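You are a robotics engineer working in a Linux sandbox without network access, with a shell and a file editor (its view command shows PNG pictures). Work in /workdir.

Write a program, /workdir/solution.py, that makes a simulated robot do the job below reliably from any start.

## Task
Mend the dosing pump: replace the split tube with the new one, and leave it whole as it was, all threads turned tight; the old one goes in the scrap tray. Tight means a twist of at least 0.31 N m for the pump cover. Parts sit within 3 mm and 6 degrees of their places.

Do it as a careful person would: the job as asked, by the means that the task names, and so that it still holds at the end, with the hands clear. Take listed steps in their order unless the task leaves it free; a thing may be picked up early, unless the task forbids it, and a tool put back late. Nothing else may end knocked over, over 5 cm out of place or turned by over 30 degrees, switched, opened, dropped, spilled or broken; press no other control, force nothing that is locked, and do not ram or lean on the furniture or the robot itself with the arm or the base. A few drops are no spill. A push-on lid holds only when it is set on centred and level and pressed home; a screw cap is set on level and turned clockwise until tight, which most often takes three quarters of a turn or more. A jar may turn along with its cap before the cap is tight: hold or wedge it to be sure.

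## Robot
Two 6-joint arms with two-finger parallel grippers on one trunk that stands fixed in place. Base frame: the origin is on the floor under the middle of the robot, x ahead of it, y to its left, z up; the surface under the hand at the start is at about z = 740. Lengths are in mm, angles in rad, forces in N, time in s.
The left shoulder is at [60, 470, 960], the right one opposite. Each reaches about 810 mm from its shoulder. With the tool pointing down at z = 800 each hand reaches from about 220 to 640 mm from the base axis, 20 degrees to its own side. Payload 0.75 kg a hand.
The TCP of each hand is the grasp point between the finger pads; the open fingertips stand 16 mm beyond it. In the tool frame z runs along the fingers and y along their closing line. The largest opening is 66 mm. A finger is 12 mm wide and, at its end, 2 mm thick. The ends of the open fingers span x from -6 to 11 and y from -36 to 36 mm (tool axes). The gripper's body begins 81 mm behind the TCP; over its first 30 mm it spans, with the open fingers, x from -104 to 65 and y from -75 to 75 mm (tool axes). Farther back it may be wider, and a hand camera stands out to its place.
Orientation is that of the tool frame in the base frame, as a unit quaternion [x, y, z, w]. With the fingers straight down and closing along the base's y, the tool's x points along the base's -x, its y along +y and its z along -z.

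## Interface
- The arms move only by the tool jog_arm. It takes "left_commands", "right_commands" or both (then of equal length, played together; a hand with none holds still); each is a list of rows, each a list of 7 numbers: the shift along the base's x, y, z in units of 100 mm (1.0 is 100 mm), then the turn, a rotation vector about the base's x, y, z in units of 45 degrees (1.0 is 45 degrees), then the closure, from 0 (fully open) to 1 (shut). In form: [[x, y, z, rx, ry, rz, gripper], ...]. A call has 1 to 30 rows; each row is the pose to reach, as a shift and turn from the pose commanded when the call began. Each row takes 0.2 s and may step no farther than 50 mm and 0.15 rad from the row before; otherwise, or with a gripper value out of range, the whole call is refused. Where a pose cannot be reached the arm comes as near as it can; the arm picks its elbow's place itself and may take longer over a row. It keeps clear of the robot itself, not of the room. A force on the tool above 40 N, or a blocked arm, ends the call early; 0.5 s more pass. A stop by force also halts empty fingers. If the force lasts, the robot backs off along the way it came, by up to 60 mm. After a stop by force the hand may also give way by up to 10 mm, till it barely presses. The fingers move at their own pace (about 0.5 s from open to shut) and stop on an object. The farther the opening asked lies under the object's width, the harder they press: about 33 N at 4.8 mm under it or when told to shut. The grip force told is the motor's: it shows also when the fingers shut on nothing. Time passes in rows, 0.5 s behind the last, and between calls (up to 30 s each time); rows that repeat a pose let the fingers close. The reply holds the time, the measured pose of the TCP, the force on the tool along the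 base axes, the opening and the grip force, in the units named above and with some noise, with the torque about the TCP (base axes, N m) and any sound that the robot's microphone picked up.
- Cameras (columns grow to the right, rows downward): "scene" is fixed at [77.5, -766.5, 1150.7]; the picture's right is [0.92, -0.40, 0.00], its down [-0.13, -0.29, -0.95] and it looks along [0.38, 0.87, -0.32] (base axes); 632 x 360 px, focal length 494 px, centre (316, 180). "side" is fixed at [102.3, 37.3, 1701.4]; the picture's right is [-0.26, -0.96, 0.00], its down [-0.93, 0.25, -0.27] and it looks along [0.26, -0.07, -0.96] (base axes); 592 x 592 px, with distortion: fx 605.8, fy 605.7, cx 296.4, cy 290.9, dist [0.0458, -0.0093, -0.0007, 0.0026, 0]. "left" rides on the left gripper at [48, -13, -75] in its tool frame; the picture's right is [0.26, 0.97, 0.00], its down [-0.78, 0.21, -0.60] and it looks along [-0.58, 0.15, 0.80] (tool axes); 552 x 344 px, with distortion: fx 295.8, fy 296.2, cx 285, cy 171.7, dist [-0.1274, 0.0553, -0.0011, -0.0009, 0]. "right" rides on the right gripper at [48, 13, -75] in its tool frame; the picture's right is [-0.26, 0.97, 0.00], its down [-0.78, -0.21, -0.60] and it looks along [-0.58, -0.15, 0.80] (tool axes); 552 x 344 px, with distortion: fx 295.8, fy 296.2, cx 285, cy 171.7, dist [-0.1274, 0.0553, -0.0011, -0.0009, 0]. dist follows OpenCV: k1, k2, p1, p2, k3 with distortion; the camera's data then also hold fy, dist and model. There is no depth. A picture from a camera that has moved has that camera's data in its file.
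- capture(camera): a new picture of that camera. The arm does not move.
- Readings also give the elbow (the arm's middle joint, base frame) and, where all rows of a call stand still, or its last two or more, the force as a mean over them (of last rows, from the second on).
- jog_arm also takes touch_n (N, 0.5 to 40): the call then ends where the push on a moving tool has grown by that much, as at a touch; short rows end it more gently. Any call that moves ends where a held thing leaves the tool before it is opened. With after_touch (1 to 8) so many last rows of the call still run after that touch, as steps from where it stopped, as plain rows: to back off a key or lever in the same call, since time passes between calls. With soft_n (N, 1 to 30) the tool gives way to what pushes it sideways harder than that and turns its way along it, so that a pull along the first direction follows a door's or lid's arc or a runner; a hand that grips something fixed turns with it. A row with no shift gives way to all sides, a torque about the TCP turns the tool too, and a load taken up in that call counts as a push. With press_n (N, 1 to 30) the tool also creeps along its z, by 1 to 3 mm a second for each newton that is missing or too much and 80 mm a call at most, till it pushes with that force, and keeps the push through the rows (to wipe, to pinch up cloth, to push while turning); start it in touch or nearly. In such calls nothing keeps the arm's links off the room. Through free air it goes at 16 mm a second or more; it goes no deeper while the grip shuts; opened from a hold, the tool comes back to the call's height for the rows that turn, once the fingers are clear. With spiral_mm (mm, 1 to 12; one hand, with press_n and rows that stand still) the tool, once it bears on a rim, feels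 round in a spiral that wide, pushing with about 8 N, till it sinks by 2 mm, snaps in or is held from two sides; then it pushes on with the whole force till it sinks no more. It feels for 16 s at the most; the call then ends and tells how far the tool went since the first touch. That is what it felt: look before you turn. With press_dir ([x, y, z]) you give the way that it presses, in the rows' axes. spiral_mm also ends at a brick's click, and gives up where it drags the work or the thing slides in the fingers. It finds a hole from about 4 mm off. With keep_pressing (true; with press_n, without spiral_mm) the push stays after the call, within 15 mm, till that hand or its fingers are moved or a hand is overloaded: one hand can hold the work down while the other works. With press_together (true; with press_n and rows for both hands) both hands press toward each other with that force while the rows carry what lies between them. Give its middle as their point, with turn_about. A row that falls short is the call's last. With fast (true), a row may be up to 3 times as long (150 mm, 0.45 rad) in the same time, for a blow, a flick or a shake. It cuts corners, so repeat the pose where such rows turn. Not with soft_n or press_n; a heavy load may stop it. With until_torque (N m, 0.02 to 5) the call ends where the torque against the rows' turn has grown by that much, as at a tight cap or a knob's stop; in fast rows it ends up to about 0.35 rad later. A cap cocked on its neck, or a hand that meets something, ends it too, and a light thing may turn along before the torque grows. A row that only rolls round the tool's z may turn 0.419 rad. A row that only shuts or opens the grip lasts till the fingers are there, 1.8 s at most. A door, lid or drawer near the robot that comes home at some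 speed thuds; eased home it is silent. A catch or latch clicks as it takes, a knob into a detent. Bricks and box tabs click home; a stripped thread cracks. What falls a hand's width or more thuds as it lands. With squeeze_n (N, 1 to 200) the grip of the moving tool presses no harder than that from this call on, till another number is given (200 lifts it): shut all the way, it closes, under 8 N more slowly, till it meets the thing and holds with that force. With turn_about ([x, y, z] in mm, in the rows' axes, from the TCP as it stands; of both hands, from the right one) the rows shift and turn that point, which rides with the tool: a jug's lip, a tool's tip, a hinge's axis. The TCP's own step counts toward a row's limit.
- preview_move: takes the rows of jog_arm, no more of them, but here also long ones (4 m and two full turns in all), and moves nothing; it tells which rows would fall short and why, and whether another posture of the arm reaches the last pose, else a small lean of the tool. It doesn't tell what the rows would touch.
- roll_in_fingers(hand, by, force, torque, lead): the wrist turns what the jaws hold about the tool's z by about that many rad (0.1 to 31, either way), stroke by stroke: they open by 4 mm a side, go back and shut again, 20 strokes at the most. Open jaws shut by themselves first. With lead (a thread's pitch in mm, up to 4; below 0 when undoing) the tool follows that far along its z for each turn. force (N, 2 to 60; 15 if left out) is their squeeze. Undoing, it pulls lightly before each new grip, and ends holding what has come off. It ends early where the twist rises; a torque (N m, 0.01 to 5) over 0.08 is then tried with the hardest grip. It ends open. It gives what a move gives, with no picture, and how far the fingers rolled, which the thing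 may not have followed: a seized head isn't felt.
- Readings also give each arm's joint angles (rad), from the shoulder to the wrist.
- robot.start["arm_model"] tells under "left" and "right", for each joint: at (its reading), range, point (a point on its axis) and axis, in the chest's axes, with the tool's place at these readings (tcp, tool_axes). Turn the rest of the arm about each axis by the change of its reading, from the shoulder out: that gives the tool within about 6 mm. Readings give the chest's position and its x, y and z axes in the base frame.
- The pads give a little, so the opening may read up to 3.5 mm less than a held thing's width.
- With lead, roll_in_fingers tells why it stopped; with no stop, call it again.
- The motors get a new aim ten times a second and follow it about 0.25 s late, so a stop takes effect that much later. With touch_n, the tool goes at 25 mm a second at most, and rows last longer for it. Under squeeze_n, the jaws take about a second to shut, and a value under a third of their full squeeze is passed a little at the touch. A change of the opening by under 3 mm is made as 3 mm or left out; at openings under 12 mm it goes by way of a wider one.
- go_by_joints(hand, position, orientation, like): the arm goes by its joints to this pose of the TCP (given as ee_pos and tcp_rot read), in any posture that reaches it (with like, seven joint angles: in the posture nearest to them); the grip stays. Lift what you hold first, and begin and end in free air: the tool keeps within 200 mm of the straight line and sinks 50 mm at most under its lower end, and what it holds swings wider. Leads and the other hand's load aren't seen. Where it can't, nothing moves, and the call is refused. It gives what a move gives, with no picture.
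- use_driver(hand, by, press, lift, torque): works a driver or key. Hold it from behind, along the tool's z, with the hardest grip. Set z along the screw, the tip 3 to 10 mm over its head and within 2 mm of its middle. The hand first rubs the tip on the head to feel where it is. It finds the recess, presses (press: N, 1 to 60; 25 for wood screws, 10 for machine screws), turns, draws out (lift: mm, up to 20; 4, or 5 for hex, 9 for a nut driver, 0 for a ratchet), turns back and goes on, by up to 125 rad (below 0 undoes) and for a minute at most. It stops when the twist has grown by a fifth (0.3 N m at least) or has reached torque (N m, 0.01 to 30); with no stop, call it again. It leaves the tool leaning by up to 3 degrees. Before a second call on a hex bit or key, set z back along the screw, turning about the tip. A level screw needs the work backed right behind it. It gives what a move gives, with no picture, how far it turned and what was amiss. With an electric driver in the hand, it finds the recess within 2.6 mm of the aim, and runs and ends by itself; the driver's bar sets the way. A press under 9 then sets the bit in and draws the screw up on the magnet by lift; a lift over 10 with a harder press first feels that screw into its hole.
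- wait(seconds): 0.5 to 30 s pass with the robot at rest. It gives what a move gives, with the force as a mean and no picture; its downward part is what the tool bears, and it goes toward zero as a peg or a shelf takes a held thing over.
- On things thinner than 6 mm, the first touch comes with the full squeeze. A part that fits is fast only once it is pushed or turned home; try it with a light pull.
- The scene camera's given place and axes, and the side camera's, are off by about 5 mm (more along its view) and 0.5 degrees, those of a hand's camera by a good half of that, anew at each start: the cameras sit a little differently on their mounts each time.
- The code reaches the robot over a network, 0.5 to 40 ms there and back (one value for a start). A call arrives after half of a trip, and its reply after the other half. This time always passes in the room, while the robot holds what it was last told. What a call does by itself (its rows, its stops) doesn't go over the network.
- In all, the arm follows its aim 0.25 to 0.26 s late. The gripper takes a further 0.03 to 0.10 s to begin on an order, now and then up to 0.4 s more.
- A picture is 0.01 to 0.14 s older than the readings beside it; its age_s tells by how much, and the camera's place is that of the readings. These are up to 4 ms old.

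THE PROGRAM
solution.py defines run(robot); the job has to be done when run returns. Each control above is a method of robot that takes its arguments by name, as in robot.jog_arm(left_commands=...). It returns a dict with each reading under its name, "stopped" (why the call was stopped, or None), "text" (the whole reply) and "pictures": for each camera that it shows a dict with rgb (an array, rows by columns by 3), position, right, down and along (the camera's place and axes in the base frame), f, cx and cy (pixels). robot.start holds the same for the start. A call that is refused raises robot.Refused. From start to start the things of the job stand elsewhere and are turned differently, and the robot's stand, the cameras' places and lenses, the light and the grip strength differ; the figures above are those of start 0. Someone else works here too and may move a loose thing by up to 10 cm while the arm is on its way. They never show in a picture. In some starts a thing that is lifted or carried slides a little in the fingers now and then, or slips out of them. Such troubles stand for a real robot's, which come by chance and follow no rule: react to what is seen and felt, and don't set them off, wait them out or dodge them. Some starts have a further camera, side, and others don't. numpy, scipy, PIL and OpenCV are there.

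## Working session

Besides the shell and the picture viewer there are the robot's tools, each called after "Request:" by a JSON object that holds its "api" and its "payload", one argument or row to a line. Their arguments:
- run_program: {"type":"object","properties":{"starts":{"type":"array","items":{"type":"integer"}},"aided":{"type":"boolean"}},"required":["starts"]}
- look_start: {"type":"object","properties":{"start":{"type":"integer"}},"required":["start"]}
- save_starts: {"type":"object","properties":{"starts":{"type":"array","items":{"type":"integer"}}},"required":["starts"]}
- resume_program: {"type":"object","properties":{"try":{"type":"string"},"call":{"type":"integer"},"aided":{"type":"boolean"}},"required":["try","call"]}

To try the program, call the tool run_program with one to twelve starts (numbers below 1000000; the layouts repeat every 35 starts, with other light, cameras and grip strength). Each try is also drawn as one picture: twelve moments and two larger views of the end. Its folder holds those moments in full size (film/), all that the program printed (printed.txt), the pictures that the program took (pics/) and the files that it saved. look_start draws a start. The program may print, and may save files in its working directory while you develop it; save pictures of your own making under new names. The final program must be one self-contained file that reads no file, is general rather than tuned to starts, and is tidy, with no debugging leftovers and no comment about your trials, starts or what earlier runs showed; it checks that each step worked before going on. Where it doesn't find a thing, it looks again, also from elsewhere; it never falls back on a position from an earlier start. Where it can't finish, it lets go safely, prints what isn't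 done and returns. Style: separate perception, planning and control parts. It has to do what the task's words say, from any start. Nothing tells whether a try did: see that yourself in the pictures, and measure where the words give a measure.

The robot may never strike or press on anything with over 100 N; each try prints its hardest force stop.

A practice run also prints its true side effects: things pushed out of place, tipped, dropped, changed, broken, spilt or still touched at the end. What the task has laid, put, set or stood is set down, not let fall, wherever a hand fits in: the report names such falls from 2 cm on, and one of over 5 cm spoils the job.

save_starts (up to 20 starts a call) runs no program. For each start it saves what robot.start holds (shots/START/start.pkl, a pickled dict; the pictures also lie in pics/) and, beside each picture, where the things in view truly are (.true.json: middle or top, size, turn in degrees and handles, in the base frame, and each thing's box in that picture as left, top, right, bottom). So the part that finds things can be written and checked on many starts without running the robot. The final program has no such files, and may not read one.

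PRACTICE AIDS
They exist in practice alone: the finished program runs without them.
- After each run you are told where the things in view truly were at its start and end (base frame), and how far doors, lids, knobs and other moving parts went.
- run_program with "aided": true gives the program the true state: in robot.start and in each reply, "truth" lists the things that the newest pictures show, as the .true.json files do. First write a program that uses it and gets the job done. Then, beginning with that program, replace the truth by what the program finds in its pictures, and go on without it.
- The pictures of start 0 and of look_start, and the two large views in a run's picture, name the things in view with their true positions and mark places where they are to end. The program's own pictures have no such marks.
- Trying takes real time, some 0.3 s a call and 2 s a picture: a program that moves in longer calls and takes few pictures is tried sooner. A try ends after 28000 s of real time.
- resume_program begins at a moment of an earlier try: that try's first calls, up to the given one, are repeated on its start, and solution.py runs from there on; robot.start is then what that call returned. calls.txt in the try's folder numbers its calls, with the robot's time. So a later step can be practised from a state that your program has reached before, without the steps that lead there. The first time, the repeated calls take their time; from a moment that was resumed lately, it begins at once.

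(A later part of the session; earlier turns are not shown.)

```bash
cd /workdir && cat src/2_perception.py
```

```text
# =============================================================================
# Perception
# =============================================================================

def tints(shades):
    return shades[..., 1:] / (shades[..., :1] + 0.15)


# A shade is: brightness, yellow against blue, red against green.
OPPONENT = np.array([(1 / 3, 1 / 3, 1 / 3), (0.5, 0.5, -1), (1, -1, 0)])
SHADES = COLOURS @ OPPONENT.T
TINTS = tints(SHADES)

# How an outline is fitted: how far edges are sought in each round (px), and
# how far the pose is expected to be off (x, y, z and the turns about them).
Search = namedtuple("Search", "reaches spread")
WIDE = Search((22, 15, 10, 7, 5, 3, 2.5), (30, 30, 30, 0.05, 0.05, 0.15))
ASKEW = Search(WIDE.reaches, (30, 30, 30, 0.2, 0.2, 0.15))
NEAR = Search((10, 7, 5, 3, 2.5), (3, 3, 3, 0.006, 0.006, 0.03))
STEADY = Search(NEAR.reaches, (3, 3, 0.5, 0.003, 0.003, 0.02))
LEVEL = Search(WIDE.reaches, (30, 30, 10, 0.005, 0.005, 0.15))
HUNG = Search((14, 10, 7, 4, 3), (1, 1, 1, 0.03, 0.05, 0.1))
HELD = Search((26, 18, 12, 8, 5, 3, 2.5), (8, 0.5, 8, 0.01, 0.12, 0.02))
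HELD_FAST = Search(HELD.reaches, (8, 0.5, 8, 0.005, 0.005, 0.02))

# The grid on which the table is searched.
CELL = 3.0
TABLE_GRID = np.stack(np.meshgrid(np.arange(150, 720, CELL), np.arange(-570, 570, CELL)), -1)
YAWS = np.radians(np.arange(0, 360, 9))

Outline = namedtuple("Outline", "points normals inner outer")
Fit = namedtuple("Fit", "pose edges share colour")


class Picture:
    """A picture freed of its colour cast, with its camera and the fingers in it."""

    def __init__(self, data, camera=None, fingers=()):
        self.camera, self.fingers = camera, list(fingers)
        self.focal = np.array([data["f"], data.get("fy", data["f"])])
        self.centre = np.array([data["cx"], data["cy"]])
        self.distortion = np.array(data.get("dist", np.zeros(5)), float)
        rgb = np.asarray(data["rgb"], np.float32)
        self.size = np.array(rgb.shape[1::-1])
        smooth = cv2.GaussianBlur(rgb, (0, 0), 1.2)[::2, ::2].reshape(-1, 3)
        low, high = smooth.min(1), smooth.max(1)
        greys = smooth[(low > 45) & (high < 248) & (low > 0.68 * high)]
        cast = np.ones(3)
        if len(greys) > 100:
            greys = greys[greys.mean(1) >= np.median(greys.mean(1))]
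            cast = np.median(greys / greys.mean(1, keepdims=True), axis=0)
        white = np.percentile(smooth.mean(1), 93) + 1
        self.shades = (np.minimum(rgb / cast, 255 / cast.max()) / white @ OPPONENT.T).astype(np.float32)
        self.uncovered = np.ones(rgb.shape[:2], np.float32)
        for shape, m in self.fingers:
            self.cover(shape, m)

    def cover(self, shape, m):
        """Marks the pixels that a convex body hides."""
        corners = self.pixels(flat(apply(m, shape.points))).clip(-3000, 3000).astype(np.int32)
        cv2.fillConvexPoly(self.uncovered, cv2.convexHull(corners), 0)

    def pixels(self, xy):
        """Where points of the plane at depth 1 appear."""
        x, y = xy[..., 0], xy[..., 1]
        k1, k2, p1, p2, k3 = self.distortion
        r2 = np.minimum(x * x + y * y, 2.5)
        radial = 1 + r2 * (k1 + r2 * (k2 + r2 * k3))
        bent = np.stack([x * radial + 2 * p1 * x * y + p2 * (r2 + 2 * x * x),
                         y * radial + 2 * p2 * x * y + p1 * (r2 + 2 * y * y)], -1)
        return bent * self.focal + self.centre

    def contains(self, xy):
        pixels = self.pixels(xy)
        return ((pixels > 4) & (pixels < self.size - 5)).all(-1)

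    def sample(self, image, xy):
        pixels = self.pixels(xy).astype(np.float32)
        return cv2.remap(image, pixels[..., 0], pixels[..., 1], cv2.INTER_LINEAR,
                         borderMode=cv2.BORDER_REPLICATE)

    def read(self, image, points):
        """An image's values at a grid of points in the base frame; 0 where they are hidden."""
        xy = flat(apply(inverse(self.camera), points))
        return self.sample(np.float32(image * self.uncovered), xy) * self.contains(xy)

    def shows(self, part, m):
        """Whether most of a part would be in view."""
        low, high = part.shape.points.min(0), part.shape.points.max(0)
        lattice = np.array(list(product(*np.linspace(low, high, 5).T)))
        return self.read(1, apply(m, lattice)[None]).mean() > 0.7


def likeness(shades, material):
    """How much shades look like a material, from 0 to 1."""
    light = (shades[..., 0] - SHADES[material, 0]) / (0.1 + 0.2 * SHADES[material, 0])
    tint = length(tints(shades) - TINTS[material]) / (0.035 + 0.25 * length(TINTS[material]))
    return np.exp(-0.5 * (light ** 2 + tint ** 2))


def flat(points):
    """Points in the camera's frame, projected on the plane at depth 1."""
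    return points[..., :2] / np.maximum(points[..., 2:], 1e-3)


def render(bodies, xy):
    """Depth and material seen along rays; bodies are (shape, pose in the camera's frame)."""
    rays = np.c_[xy, np.ones(len(xy))]
    depth, material = np.full(len(rays), np.inf), np.full(len(rays), WHITE)
    for shape, m in bodies:
        back = inverse(m)
        reach, stuff = shape.cast(back[:3, 3], rays @ back[:3, :3].T)
        nearer = reach < depth
        depth[nearer], material[nearer] = reach[nearer], stuff[nearer]
    return depth, material


def silhouette(picture, shape, m):
    """Points every few pixels round each solid of a shape, with outward normals and materials."""
    front = np.einsum("efk,ek->ef", shape.edge_normals, inverse(m)[:3, 3] - shape.edge_ends[:, 0]) > 0
    ends = apply(m, shape.edge_ends)
    rim = (front[:, 0] != front[:, 1]) & (ends[..., 2] > 8).all(1)
    a, b, solid = ends[rim, 0], ends[rim, 1], shape.edge_solid[rim]
    along = flat(b) - flat(a)
    size = length(along) * picture.focal[0] + 1e-9
    marks = np.arange(1.5, size.sum(), 3.0)
    edge = np.searchsorted(np.cumsum(size), marks)
    t = 1 - (np.cumsum(size)[edge] - marks) / size[edge]
    a, b, solid = a[edge], b[edge], solid[edge]
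    t = t * a[:, 2] / (t * a[:, 2] + (1 - t) * b[:, 2])
    points = a + t[:, None] * (b - a)
    normals = unit(along[edge, ::-1] * (1, -1))
    normals *= np.sign(((flat(points) - flat(apply(m, shape.centres[solid]))) * normals).sum(1))[:, None]
    shown = picture.contains(flat(points))
    return points[shown], normals[shown], shape.materials[solid[shown]]


def visible_outline(picture, bodies, others):
    """The part of the bodies' outline that is in view and has another material beside it."""
    points, normals, inner = map(np.concatenate, zip(*(silhouette(picture, *body) for body in bodies)))
    beside = np.vstack([flat(points) + normals * step / picture.focal[0] for step in (-3, -0.3, 1, 3)])
    depth, material = (values.reshape(4, -1) for values in render(bodies + others, beside))
    keep = (material[1] == inner) & (depth[1] > points[:, 2] - 6)
    keep &= (material[2] != inner) & (depth[2] > points[:, 2] - 4) & (material[3] == material[2])
    keep &= (inner == FINGER) | ((material[0] != FINGER) & (material[2] != FINGER))
    return Outline(points[keep], normals[keep], inner[keep], material[2, keep])


def find_edges(picture, outline, reach):
    """How far outside each point of an outline the picture has a fitting edge (px), and how clearly."""
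    steps = np.arange(-reach - 1.5, reach + 1.6, 0.5)
    across = flat(outline.points)[:, None] + steps[:, None] * outline.normals[:, None] / picture.focal[0]
    along = outline.normals[:, None, ::-1] * (1, -1) / picture.focal[0]
    profile = sum(picture.sample(picture.shades, across + k * along) for k in (-1, 0, 1)) / 3
    change = (profile[:, :-4] + profile[:, 1:-3] - profile[:, 3:-1] - profile[:, 4:]) / 2
    level = (profile[:, :-4, 0] + profile[:, 4:, 0]) / 2 + 0.15
    tint = TINTS[outline.inner] - TINTS[outline.outer]
    contrast = length(tint)[:, None]
    colour = np.einsum("ijk,ik->ij", change[..., 1:], tint / np.maximum(contrast, 0.18) ** 2)
    light = change[..., 0] * np.sign(SHADES[outline.inner, :1] - SHADES[outline.outer, :1])
    strength = (colour + np.maximum(light, -0.6 * light) * np.where(contrast > 0.1, 0.5, 1)) / level
    steps = steps[3:-3]
    before, here, after = strength[:, :-2], strength[:, 1:-1], strength[:, 2:]
    peaks = np.where((here >= before) & (here > after), here, 0)
    best = np.arange(len(peaks)), (peaks * np.exp(-0.5 * (steps / (0.9 * reach)) ** 2)).argmax(1)
    bend = np.minimum(before[best] - 2 * here[best] + after[best], -1e-6)
    offsets = steps[best[1]] + 0.25 * np.clip((before[best] - after[best]) / bend, -2, 2)
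    return offsets, np.clip((peaks[best] - 0.04) / 0.2, 0, 1)


def fit_outline(picture, group, guess, others, search, frame=None):
    """Moves a group of (shape, offset) from a guessed pose till its outline lies on the picture's edges.

    All poses are in the camera's frame; the search's spread counts along and about the given frame.
    """
    frame = guess if frame is None else frame
    prior = np.diag(1 / np.square(search.spread))
    shift, m = np.zeros(6), guess
    for reach in search.reaches:
        outline = visible_outline(picture, [(shape, m @ offset) for shape, offset in group], others)
        if len(outline.points) < 15:
            return Fit(m, 0, 0.0, 0.0)
        offsets, clarity = find_edges(picture, outline, reach)
        slope = np.c_[outline.normals, -(outline.normals * flat(outline.points)).sum(1)]
        slope *= picture.focal[0] / outline.points[:, 2:]
        lever = np.cross(outline.points - apply(frame, shift[:3]), slope)
        jacobian = np.c_[slope @ frame[:3, :3], lever @ frame[:3, :3]]
        step = np.zeros(6)
        for scale in np.geomspace(reach, max(0.6, reach / 5), 8):
            weights = clarity / (1 + ((offsets - jacobian @ step) / scale) ** 2) ** 2 * (1.25 / reach) ** 2
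            step = np.linalg.solve(jacobian.T * weights @ jacobian + prior,
                                   jacobian.T * weights @ offsets - prior @ shift)
        shift += step
        m = frame @ pose(shift[:3], turn(shift[3:])) @ inverse(frame) @ guess
    matched = (np.abs(offsets - jacobian @ step) < 1.2) & (clarity > 0.2)
    inside = flat(outline.points) + (jacobian @ step - 2.5)[:, None] * outline.normals / picture.focal[0]
    colour = likeness(picture.sample(picture.shades, inside[None])[0], outline.inner)
    return Fit(m, len(matched), matched.mean(), colour.mean())


def table_grid(height):
    return np.dstack([TABLE_GRID, np.full(TABLE_GRID.shape[:2], height)])


def top_view(group):
    """A group's surface from above, as layers of (material, height, mask that sets it against its surround)."""
    steps = np.arange(-40, 41) * CELL
    above = pose((0, 0, 1e4), np.diag([1.0, -1.0, -1.0]))
    rays = np.stack(np.meshgrid(steps, -steps), -1).reshape(-1, 2) / 1e4
    depth, material = (values.reshape(81, 81) for values in render([(s, above @ m) for s, m in group], rays))
    layers = []
    for stuff, storey in product(set(material.flat) - {WHITE}, range(6)):
        cells = (material == stuff) & (np.round((1e4 - depth) / 14) == storey)
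        beside = (cv2.dilate(np.uint8(cells), np.ones((7, 7))) > 0) & (material != stuff)
        if cells.sum() > 25:
            layers.append((stuff, 1e4 - np.median(depth[cells]), cells / cells.sum() - beside / max(beside.sum(), 1)))
    return layers


def match_colours(picture, group, height):
    """The few upright poses at a height where the picture has most nearly the colours of a group."""
    shades = cv2.GaussianBlur(picture.shades, (0, 0), 1.0)
    scores = np.zeros(YAWS.shape + TABLE_GRID.shape[:2], np.float32)
    for material, above, mask in top_view(group):
        plan = picture.read(likeness(shades, material), table_grid(height + above))
        for score, yaw in zip(scores, YAWS):
            turned = cv2.warpAffine(mask, cv2.getRotationMatrix2D((40, 40), -np.degrees(yaw), 1), mask.shape)
            score += cv2.filter2D(plan, -1, turned, borderType=cv2.BORDER_CONSTANT)
    peaks = np.argwhere((scores == maximum_filter(scores, (5, 15, 15), mode="wrap")) & (scores > 0.6 * scores.max()))
    peaks = sorted(peaks, key=lambda peak: -scores[tuple(peak)])[:6]
    return [upright((*TABLE_GRID[row, column], height), YAWS[yaw]) for yaw, row, column in peaks]


def bare_table(picture):
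    """The cells of the table's grid in which the picture shows neither edges nor colour."""
    shades = cv2.GaussianBlur(picture.shades, (0, 0), 1.2)
    slope = np.hypot(*np.gradient(np.log(shades[..., 0] + 0.15)))
    coloured = length(tints(shades)) > 0.15
    busy = binary_propagation(coloured | (slope > 0.07), mask=coloured | (slope > 0.028))
    return picture.read(cv2.erode(np.uint8(~busy), np.ones((3, 3))), table_grid(TABLE_Z + 3)) > 0.9


def calibrate_mount(data, nominal, opening):
    """The hand camera's pose in the tool's frame, from how it sees the fingers."""
    picture, tool = Picture(data), inverse(nominal)
    blades = placed_fingers(BLADES, np.eye(4), opening)
    for reaches in ((30, 24, 18, 12), (8, 5, 3, 3)):
        search = Search(reaches, (4, 4, 4, 0.006, 0.006, 0.006))
        fit = fit_outline(picture, blades, tool, placed_fingers(KNUCKLES, tool, opening), search)
        tool = fit.pose
    return inverse(tool) if fit.share > 0.4 else nominal


def turned_to_pins(picture, rotor, others):
    """The rotor's pose turned about its axis so that its two pins lie on the pale spots of the disc."""
    angles = np.radians(np.arange(-90, 270, 3))
    circle = apply(rotor, np.c_[18 * np.cos(angles), 18 * np.sin(angles), np.full(len(angles), 18.3)])
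    shown = picture.contains(flat(circle))
    shown &= render([(ROTOR.shape, rotor)] + others, flat(circle))[0] > circle[:, 2] - 2
    shades = picture.sample(picture.shades, flat(circle)[None])[0]
    yellow = np.where(shown, tints(shades)[:, 0], 0)
    pale = np.where(shown, np.minimum(np.roll(yellow, 5), np.roll(yellow, -5)) - yellow, 0).clip(0)
    score = (pale + np.roll(pale, 1) + np.roll(pale, -1)).reshape(2, -1).sum(0)
    return rotor @ lifted(0, angles[score.argmax()]) if score.max() > 0.25 else rotor


class Scene:
    """Where the parts were last seen. The mounted ones sit in the pump and move with it."""

    def __init__(self):
        self.poses = {}
        self.mounted = [OLD_TUBE, ROTOR, COVER]

    def group(self, part):
        """The parts that move with a part, with their poses in its frame."""
        members = [part] + (self.mounted if part is PUMP else [])
        return {member: inverse(self.poses[part]) @ self.poses[member] if part in self.poses else np.eye(4)
                for member in members}

    def put(self, part, m):
        self.poses.update({member: rigid(m @ offset) for member, offset in self.group(part).items()})

    def unmount(self, *parts):
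        self.mounted = [part for part in self.mounted if part not in parts]

    def in_pump(self, part):
        return inverse(self.poses[PUMP]) @ self.poses[part]

    def is_on_pump(self, part):
        x, y, z = self.in_pump(part)[:3, 3]
        return np.hypot(x, y) < 10 and abs(z) < 25

    def top(self, without):
        return max(apply(m, part.shape.points)[:, 2].max() for part, m in self.poses.items() if part is not without)

    def fit(self, picture, part, guess, search, frame=None):
        view, group = inverse(picture.camera), self.group(part)
        others = picture.fingers + [(other.shape, view @ m) for other, m in self.poses.items() if other not in group]
        if part is PUMP and COVER in group:
            others.append((COVER.shape, view @ guess @ group.pop(COVER)))
        bodies = [(member.shape, offset) for member, offset in group.items()]
        fit = fit_outline(picture, bodies, view @ guess, others, search, None if frame is None else view @ frame)
        if part is ROTOR:
            fit = fit_outline(picture, bodies, turned_to_pins(picture, fit.pose, others), others, NEAR)
        return fit._replace(pose=picture.camera @ fit.pose)

    def accept(self, part, fits, share=0.45):
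        """Takes the first fit that shows the part, or a later one that is clearly better."""
        fits = [fit for fit in fits if fit.edges >= 30 and fit.share > share and fit.colour > 0.12]
        if fits:
            m = max(fits, key=lambda fit: fit.share + 0.3 * fit.colour + 0.08 * (fit is fits[0])).pose
            self.put(part, facing(m, self.poses.get(part, m)) if part.twofold else m)
        return bool(fits)

    def fits_near(self, picture, part, guess):
        if part in (PUMP, SCRAP_TRAY):
            return [self.fit(picture, part, guess, WIDE)]
        level = pivoted(guess, -lean_and_yaw(guess)[0], apply(guess, part.middle))
        return [self.fit(picture, part, level, LEVEL), self.fit(picture, part, guess, ASKEW)]

    def fits_anywhere(self, picture, part):
        group = [(member.shape, offset) for member, offset in self.group(part).items()]
        heights = [TRAY_Z - part.foot]
        if part in self.poses and self.poses[part][2, 3] > heights[0] + 30:
            heights.append(PUMP_Z + 5)
        guesses = [guess for height in heights for guess in match_colours(picture, group, height)]
        fits = [fit for guess in guesses if picture.shows(part, guess) for fit in self.fits_near(picture, part, guess)]
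        return [fit for fit in fits if fit.share > 0.52]

    def find(self, picture, part):
        """Seeks a part where it was last seen, and in the whole picture unless it plainly is there."""
        fits = self.fits_near(picture, part, self.poses[part]) if part in self.poses else []
        if not any(fit.share > 0.72 and fit.edges > 50 and fit.colour > 0.25 for fit in fits):
            fits += self.fits_anywhere(picture, part)
        return self.accept(part, fits)

    def refine(self, picture, part):
        """Measures a part that was just seen from about the same place."""
        fits = [self.fit(picture, part, self.poses[part], NEAR)]
        if fits[0].share < 0.6:
            fits += self.fits_near(picture, part, self.poses[part])
        return self.accept(part, fits)

    def refine_pump(self, picture):
        """Measures the pump under a held part, which hides much of it."""
        return self.accept(PUMP, [self.fit(picture, PUMP, self.poses[PUMP], STEADY)], share=0.33)

    def refine_held(self, picture, part, tool):
        """Measures a part in the fingers. The narrow wing shows only large tilts of the cover."""
        searches = (HELD_FAST, HELD) if part is COVER else (HELD,)
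        return self.accept(part, [self.fit(picture, part, self.poses[part], search, tool) for search in searches])

    def hangs_on_rotor(self, picture, tube):
        """Whether the tube is seen under the raised rotor rather than down in the pump."""
        up = self.fit(picture, tube, facing(self.poses[ROTOR], self.poses[PUMP]), HUNG)
        down = self.fit(picture, tube, self.poses[PUMP] @ lifted(2), HUNG)
        return up.share * up.colour > down.share * down.colour

    def room(self, picture):
        """How far each cell of the table's grid lies from all that is seen or known to be there."""
        bare = np.uint8(bare_table(picture))
        for part, m in self.poses.items():
            cells = (apply(m, part.shape.points)[:, :2] - TABLE_GRID[0, 0]) / CELL
            cv2.fillConvexPoly(bare, cv2.convexHull(np.int32(cells.round())), 0)
        return cv2.distanceTransform(np.pad(bare, 1), cv2.DIST_L2, 5)[1:-1, 1:-1] * CELL
```

```bash
cd /workdir && cat src/3_planning.py src/4_control.py
```

```text
# =============================================================================
# Planning
# =============================================================================

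WRIST = 199.7           # from the TCP back to the middle of the wrist
SPAN_LIMIT = 600.0      # from the shoulder to the wrist, with the elbow still bent
ROLL_LIMIT = 2.95
UNDO_TURN = np.radians(395)


def wrist_of(tool):
    return tool[:3, 3] - WRIST * tool[:3, 2]


class Kinematics:
    """The joints of one arm."""

    def __init__(self, start, side):
        model = start["arm_model"][side]
        self.used = [index for index, axis in enumerate(model["axis"]) if np.any(axis)]
        self.zero, self.ranges = np.array(model["at"])[self.used], np.array(model["range"])[self.used]
        self.points = np.array(model["point"])[self.used] + start["chest position"]
        self.axes = unit(np.array(model["axis"])[self.used])
        self.tool = pose(np.add(model["tcp"], start["chest position"]),
                         Rotation.from_matrix(np.transpose(model["tool_axes"])).as_matrix())
        self.shoulder = self.points[1]
        self.outward = np.sign(self.shoulder[1])

    def chain(self, joints):
        """The tool's pose, and each joint's axis with a point on it."""
        m, axes, points = np.eye(4), [], []
        for point, axis, rotation in zip(self.points, self.axes, turn(self.axes * (joints - self.zero)[:, None])):
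            axes.append(m[:3, :3] @ axis)
            points.append(apply(m, point))
            m = m @ pose(point - rotation @ point, rotation)
        return m @ self.tool, np.array(axes), np.array(points)

    def forward(self, joints):
        return self.chain(joints)[0]

    def refine(self, goal, joints):
        """The joint angles for a pose near that of the given ones."""
        for _ in range(40):
            tool, axes, points = self.chain(joints)
            error = np.r_[goal[:3, 3] - tool[:3, 3], WRIST * rotvec(goal @ inverse(tool))]
            jacobian = np.c_[np.cross(axes, tool[:3, 3] - points), WRIST * axes].T
            step = np.linalg.solve(jacobian.T @ jacobian + 2 * np.eye(6), jacobian.T @ error)
            joints = joints + step / max(1, np.abs(step).max() / 0.3)
            joints[2] = max(joints[2], 0.24)
            if np.abs(step).max() < 5e-5:
                break
        return joints

    def solve(self, goal, joints):
        for waypoint in self.path(self.forward(joints), goal, 200, 0.8):
            joints = self.refine(waypoint, joints)
        return joints

    def sag(self, joints):
        """How far the arm's weight bends each joint away from its command."""
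        tool, _, points = self.chain(joints)
        outward = unit((wrist_of(tool) - self.shoulder) * (1, 1, 0))
        to_tool, to_wrist = (tool[:3, 3] - points) @ outward, (wrist_of(tool) - points) @ outward
        return -1e-3 * ((0, 0.03, 0.018, 0, 0, 0) * to_wrist + (0, 0.01, 0.01, 0, 0.03, 0) * to_tool
                        + (0, 0, 0, 0, 2, 0))

    def lean_and_yaw(self, tool):
        """The tool's lean, and its yaw counted so that no path leads through the roll joint's stop."""
        lean, yaw = lean_and_yaw(tool @ pose(rotation=TOOL_DOWN))
        x, y, _ = wrist_of(tool) - self.shoulder
        heading = np.arctan2(y, x)
        return lean, heading + wrap(yaw - heading)

    def path(self, start, goal, step=30, angle=0.12):
        """Poses that lead the wrist along a straight line."""
        (lean, yaw), (last_lean, last_yaw) = self.lean_and_yaw(start), self.lean_and_yaw(goal)
        way, tipping = wrist_of(goal) - wrist_of(start), length(last_lean - lean)
        count = int(max((length(way) + WRIST * tipping) / step, (tipping + abs(last_yaw - yaw)) / angle)) + 1
        poses = []
        for t in np.linspace(0, 1, count + 1)[1:]:
            tool = aim((0, 0, 0), yaw + t * (last_yaw - yaw), lean + t * (last_lean - lean))
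            poses.append(moved(tool, wrist_of(start) + t * way - wrist_of(tool)))
        return poses

    def roll_of(self, joints):
        """The last joint's angle, counted clockwise from above."""
        return joints[5] * np.sign(self.axes[5] @ self.tool[:3, 2])

    def span(self, tool):
        return length(wrist_of(tool) - self.shoulder)

    def within_reach(self, tool):
        """The pose, leaning outward by as little as lets the arm reach it."""
        axis = unit(np.cross(tool[:3, 3] - self.shoulder, (0, 0, 1)))
        for _ in range(200):
            if self.span(tool) <= SPAN_LIMIT:
                break
            tool = pivoted(tool, 0.004 * axis, tool[:3, 3])
        return tool

    def allows(self, tool):
        tool = self.within_reach(tool)
        joints = self.solve(tool, self.zero)
        margin = np.minimum(joints - self.ranges[:, 0], self.ranges[:, 1] - joints)
        return margin.min() > 0.2 and length(self.forward(joints)[:3, 3] - tool[:3, 3]) < 1


def hand_clearance(scene, part, tool):
    """How near the opened hand comes to the table and to everything but the part."""
    points = apply(tool, hand_points(part.opening))
    return min([points[:, 2].min() - TABLE_Z] + [
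        other.shape.clearance(apply(inverse(m), points))
        for other, m in scene.poses.items() if other is not part and other not in scene.mounted])


def awkwardness(arm, scene, part, tool):
    """A cost for an arm that is stretched or folded, and for a hand that has no room."""
    span = arm.kinematics.span(moved(tool, (0, 0, 30)))
    crowding = max(2 - hand_clearance(scene, part, tool), 0)
    return (max(span - 550, 310 - span, 0) / 30) ** 2 + span / 2000 + 2 * crowding


def plan_hold(arms, scene, part, target=None, former=None):
    """The arm, and the tool's pose in the part's frame, that take a part where it is and bring it to a target.

    The tool may lean about its closing line to gain reach, best with the camera on the upper side.
    A former choice stands unless another is clearly better.
    """
    places = [scene.poses[part]] + ([] if target is None else [target])
    options = []
    for arm, yaw, lean in product(arms, part.grips, np.radians(np.arange(-25, 50, 5))):
        hold = aim(part.handle, yaw) @ pose(rotation=turn((0, lean, 0)))
        tools = [place @ hold for place in places]
        if max(map(arm.kinematics.span, tools)) < SPAN_LIMIT + 15:
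            cost = (lean / (0.35 if lean > 0 else 0.18)) ** 2 + sum(awkwardness(arm, scene, part, m) for m in tools)
            options.append((cost - (former is not None and arm is former[0] and np.allclose(hold, former[1])), arm, hold))
    for _, arm, hold in sorted(options, key=lambda option: option[0]):
        if all(arm.kinematics.allows(place @ hold) for place in places):
            return arm, hold
    raise Setback(f"no hand can move the {part.name}")


def plan_spot(arm, scene, room, radius, spare):
    """A free place on the near part of the table for a round thing, leaving room for one of a spare radius."""
    span = length(table_grid(TABLE_Z + 40 + WRIST) - arm.kinematics.shoulder)
    ahead = TABLE_GRID[..., 0] - scene.poses[SCRAP_TRAY][0, 3]
    allowed = (span > 280) & (span < 550) & (ahead > -112) & (ahead < 0) & (room > 15)
    if not allowed.any():
        raise Setback("there is no room on the table")
    places, room = TABLE_GRID[allowed][::3], room[allowed][::3]
    left_over = np.minimum(room, length(places[:, None] - places) - radius).max(1) - spare
    margin = np.minimum(np.minimum(room - radius, left_over), 25)
    return places[np.argmax(margin - 0.03 * length(places - scene.poses[PUMP][:2, 3]))]


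def plan_parking(arm, scene, part, place):
    """A held part's pose at a place, turned so that the hand keeps toward the robot and the pump."""
    options, grip = [], yaw_of(inverse(arm.load_pose) @ pose(rotation=TOOL_DOWN))
    for yaw in np.radians((0, 90, 180, 270)):
        target = upright((*place, TABLE_Z - part.foot), yaw - grip)
        tool = arm.tool_for(target)
        extent = (apply(tool, GRIPPER_BODY)[:, :2] * (1, arm.kinematics.outward)).max(0).sum()
        options.append((awkwardness(arm, scene, part, tool) + extent / 30 + 50 * (not arm.kinematics.allows(tool)), target))
    return min(options, key=lambda option: option[0])[1]


def plan_way_in(part, hold):
    """The poses in the pump's frame that lead a part into its place; it is lined up at the first.

    The tube's block has little room between its guides. It goes in with one end low, slides
    against the guide on that side, and only then comes level.
    """
    if part is ROTOR:
        return [lifted(23), lifted(12), lifted(-4)]
    if part is COVER:
        return [lifted(10), lifted(0)]
    high = np.sign(hold[0, 0])
    tipped = pivoted(lifted(0, 0.03 * high), (0, -0.12 * high, 0), part.handle * (1, 1, 0))
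    return [moved(tipped, (0, 0, 14)), moved(tipped, (0, 0, 5.5)), moved(tipped, (-6 * high, 0, 5.5)),
            pose((-4 * high, 0, -1)), lifted(-2)]


def plan_wing_grip(arm, cover, direction):
    """The tool's pose on the cover's wing that leaves the wrist the longest turn (1: to undo)."""
    tools = [arm.kinematics.within_reach(cover @ aim(COVER.handle, yaw)) for yaw in COVER.grips]
    rolls = [arm.kinematics.roll_of(arm.kinematics.solve(tool, arm.kinematics.zero)) for tool in tools]
    return tools[np.argmax([direction * roll if abs(roll) < ROLL_LIMIT else -np.inf for roll in rolls])]


def plan_undo_turn(arm, cover):
    """A turn that frees the cover. Far out, the wing ends in line with the arm, so that the hand can lean."""
    if arm.kinematics.span(cover @ aim(COVER.handle)) < 565:
        return UNDO_TURN
    x, y, _ = cover[:3, 3] - arm.kinematics.shoulder
    return UNDO_TURN + max((np.arctan2(y, x) - yaw_of(cover) - UNDO_TURN + 0.7) % np.pi - 1.1, 0)


def plan_views(arms, near):
    """Arms and tool poses that look down on the table, those with the best view of a point first."""
    spots = [np.array(spot) for spot in product((230, 330, 430), range(-480, 481, 120))]
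    spots.sort(key=lambda spot: length((spot + (90, 0) - near[:2]) * (1.5, 1)))
    views = []
    for x, y in spots:
        arm = min(arms, key=lambda arm: arm.kinematics.span(aim((x, y, 1000))))
        if 250 < arm.kinematics.span(aim((x, y, 1000))) - 60:
            views.append((arm, arm.kinematics.within_reach(aim((x, y, 1000)))))
    return views


# =============================================================================
# Control
# =============================================================================

# How far a joint's command can lead the joint before its friction gives way.
PLAY = np.array([3.5, 12.5, 7.5, 1.5, 1.5, 5.0]) / 1000
ROWS_PER_CALL = 26


class Link:
    """The robot and its latest readings."""

    def __init__(self, robot):
        self.robot, self.readings = robot, dict(robot.start)

    def call(self, name, **arguments):
        try:
            reply = getattr(self.robot, name)(**arguments)
        except self.robot.Refused as refusal:
            raise Setback(f"the robot refused a call ({refusal})") from refusal
        self.readings.update(reply)
        return reply


class Arm:
    """One arm with its gripper and camera.

    The joints sag and stick, so moves are planned on the joints' commands with both allowed for.
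    """

    def __init__(self, link, side):
        self.link, self.side = link, side
        self.kinematics = Kinematics(link.readings, side)
        self.reading_errors = np.zeros(6)
        self.closure = 0.0
        self.load = self.load_pose = None
        self.assume_command(np.zeros(6))
        data = link.readings["pictures"][side]
        axes = Rotation.from_matrix(np.transpose([data["right"], data["down"], data["along"]]))
        nominal = inverse(self.pose) @ pose(data["position"], axes.as_matrix())
        self.mount = calibrate_mount(data, nominal, self.opening)

    # ---- readings

    def reading(self, name):
        return self.link.readings[f"{self.side}_{name}"]

    @property
    def joints(self):
        return np.array(self.reading("joint angles"))[self.kinematics.used]

    @property
    def opening(self):
        return self.reading("width")

    @property
    def pose(self):
        read = pose(self.reading("ee_pos"), Rotation.from_quat(self.reading("tcp_rot")).as_matrix())
        forward = self.kinematics.forward
        return forward(self.joints + self.reading_errors) @ inverse(forward(self.joints)) @ read

    @property
    def rolled(self):
        return self.kinematics.roll_of(self.joints)

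    @property
    def twist(self):
        """The torque against a clockwise roll, friction included."""
        return -self.pose[:3, 2] @ self.reading("moment")

    def look(self):
        data = self.link.call("capture", camera=self.side)["pictures"][self.side]
        tool = inverse(self.mount)
        fingers = placed_fingers(BLADES, tool, self.opening) + placed_fingers(KNUCKLES, tool, self.opening)
        return Picture(data, self.pose @ self.mount, fingers)

    def level(self, seen, height):
        """Corrects the joints' readings by a thing that stands level at a known height.

        Returns what that does to the poses seen from here.
        """
        before = self.pose
        _, axes, points = self.kinematics.chain(self.joints + self.reading_errors)
        jacobian = np.c_[axes[:, :2], np.cross(axes, seen[:3, 3] - points)[:, 2]].T
        error = np.r_[-lean_and_yaw(seen)[0][:2], height - seen[2, 3]] + jacobian @ self.reading_errors
        gain = np.square((0, 0.01, 0.01, 0.03, 0.03, 0))[:, None] * jacobian.T
        noise = np.diag(np.square((0.002, 0.002, 1.5)))
        self.reading_errors = gain @ np.linalg.solve(jacobian @ gain + noise, error)
        return self.pose @ inverse(before)

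    # ---- commands

    def assume_command(self, slack):
        """Reckons the commanded pose from the readings and from how far the command leads each joint."""
        self.slack = slack
        self.command = self.kinematics.forward(self.joints + self.kinematics.sag(self.joints) + slack)

    def commanded_joints(self):
        return self.kinematics.refine(self.command, self.joints)

    def strain(self):
        return self.commanded_joints() - self.joints - self.kinematics.sag(self.joints)

    def send(self, commands, rest=1, **options):
        """Plays commanded poses, the last one some rows longer; returns why it stopped early, if it did."""
        commands = commands + commands[-1:] * rest
        for first in range(0, len(commands), ROWS_PER_CALL):
            batch, strain = commands[first:first + ROWS_PER_CALL], self.strain()
            rows = [np.r_[(m[:3, 3] - self.command[:3, 3]) / 100, rotvec(m @ inverse(self.command)) / (np.pi / 4),
                          self.closure].tolist() for m in batch]
            stopped = self.link.call("jog_arm", **{f"{self.side}_commands": rows}, **options)["stopped"]
            if stopped:
                self.assume_command(np.zeros(6))
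            else:
                self.command = batch[-1]
                self.slack = np.clip(self.slack + self.strain() - strain, -PLAY, PLAY)
            if self.load and self.opening < self.load.width / 2:
                name, self.load = self.load.name, None
                raise Setback(f"the {name} slipped out of the fingers")
            if stopped:
                return stopped
        return None

    def go(self, goal, **options):
        """One move to a pose, which ends within a few millimetres of it."""
        kinematics, joints = self.kinematics, self.joints
        actual = joints + self.reading_errors
        change = kinematics.solve(goal @ inverse(self.pose) @ kinematics.forward(actual), actual) - actual
        taut = self.commanded_joints() + np.where(np.abs(change) > 0.0009, np.sign(change) * PLAY - self.slack, 0)
        start = kinematics.forward(taut)
        end = kinematics.forward(taut + change + kinematics.sag(joints + change) - kinematics.sag(joints))
        return self.send([start] + kinematics.path(start, end), **options)

    def travel(self, goal):
        """A move through free air."""
        stopped = self.go(self.kinematics.within_reach(goal))
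        self.assume_command(self.slack)
        if stopped:
            raise Setback(f"the {self.side} arm was {stopped}")

    def rise(self, height):
        self.travel(moved(self.pose, (0, 0, height)))

    def settle(self, goal, tolerance, tries=5):
        """Repeats the move till the readings agree with the goal."""
        goal = self.kinematics.within_reach(goal)
        for _ in range(tries):
            shift, angle = goal[:3, 3] - self.pose[:3, 3], rotvec(goal @ inverse(self.pose))
            if max(length(shift[:2]), abs(shift[2]) / 2, 80 * length(angle)) < tolerance:
                return
            if self.go(goal):
                raise Setback(f"the {self.side} hand met something")

    def relax(self):
        """Stops pressing on whatever the hand bears on."""
        self.send([self.kinematics.forward(self.commanded_joints() - self.strain() + self.slack)])

    def lower(self, height):
        """Goes straight down till it bears on something, which is expected with the TCP at a height.

        The joints' friction can feel like a touch, so an early one counts only if the hand is held up.
        """
        for _ in range(6):
            before = self.pose[2, 3]
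            self.go(moved(self.pose, (0, 0, -7)))
            if self.pose[2, 3] > before - 2.5:
                self.relax()
                break
            depths = np.arange(5, max(self.pose[2, 3] - height + 30, 10), 5)
            self.send([moved(self.command, (0, 0, -depth)) for depth in depths], touch_n=6)
            if self.pose[2, 3] < height + 7:
                break

    def roll(self, angle, pitch=0.0, step=0.14, **options):
        """Turns the tool about its own axis, counter-clockwise from above, along a thread of that pitch."""
        angles = np.linspace(0, angle, int(abs(angle) / step) + 2)[1:]
        return self.send([self.command @ lifted(-pitch * a / (2 * np.pi), -a) for a in angles], **options)

    def open(self, width=FULL_OPENING):
        self.load = None
        if abs(self.opening - width) > 2:
            self.closure = 1 - width / FULL_OPENING
            self.send([self.command], rest=3)

    def close_on(self, part, part_pose):
        """Shuts the fingers; tells whether they hold the part."""
        self.closure = 1.0
        self.send([self.command], rest=4)
        if abs(self.opening - part.width) < 3:
            self.load, self.load_pose = part, inverse(self.pose) @ part_pose
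        return self.load is part

    def assume_load_level(self):
        """Pressed on something level, a held thing pivots in the fingers and lies flat."""
        load, closing = self.pose @ self.load_pose, self.pose[:3, 1]
        flat_load = pivoted(load, -closing * (lean_and_yaw(load)[0] @ closing), apply(load, self.load.middle))
        self.load_pose = inverse(self.pose) @ flat_load

    def tool_for(self, load_target):
        return load_target @ inverse(self.load_pose)
```

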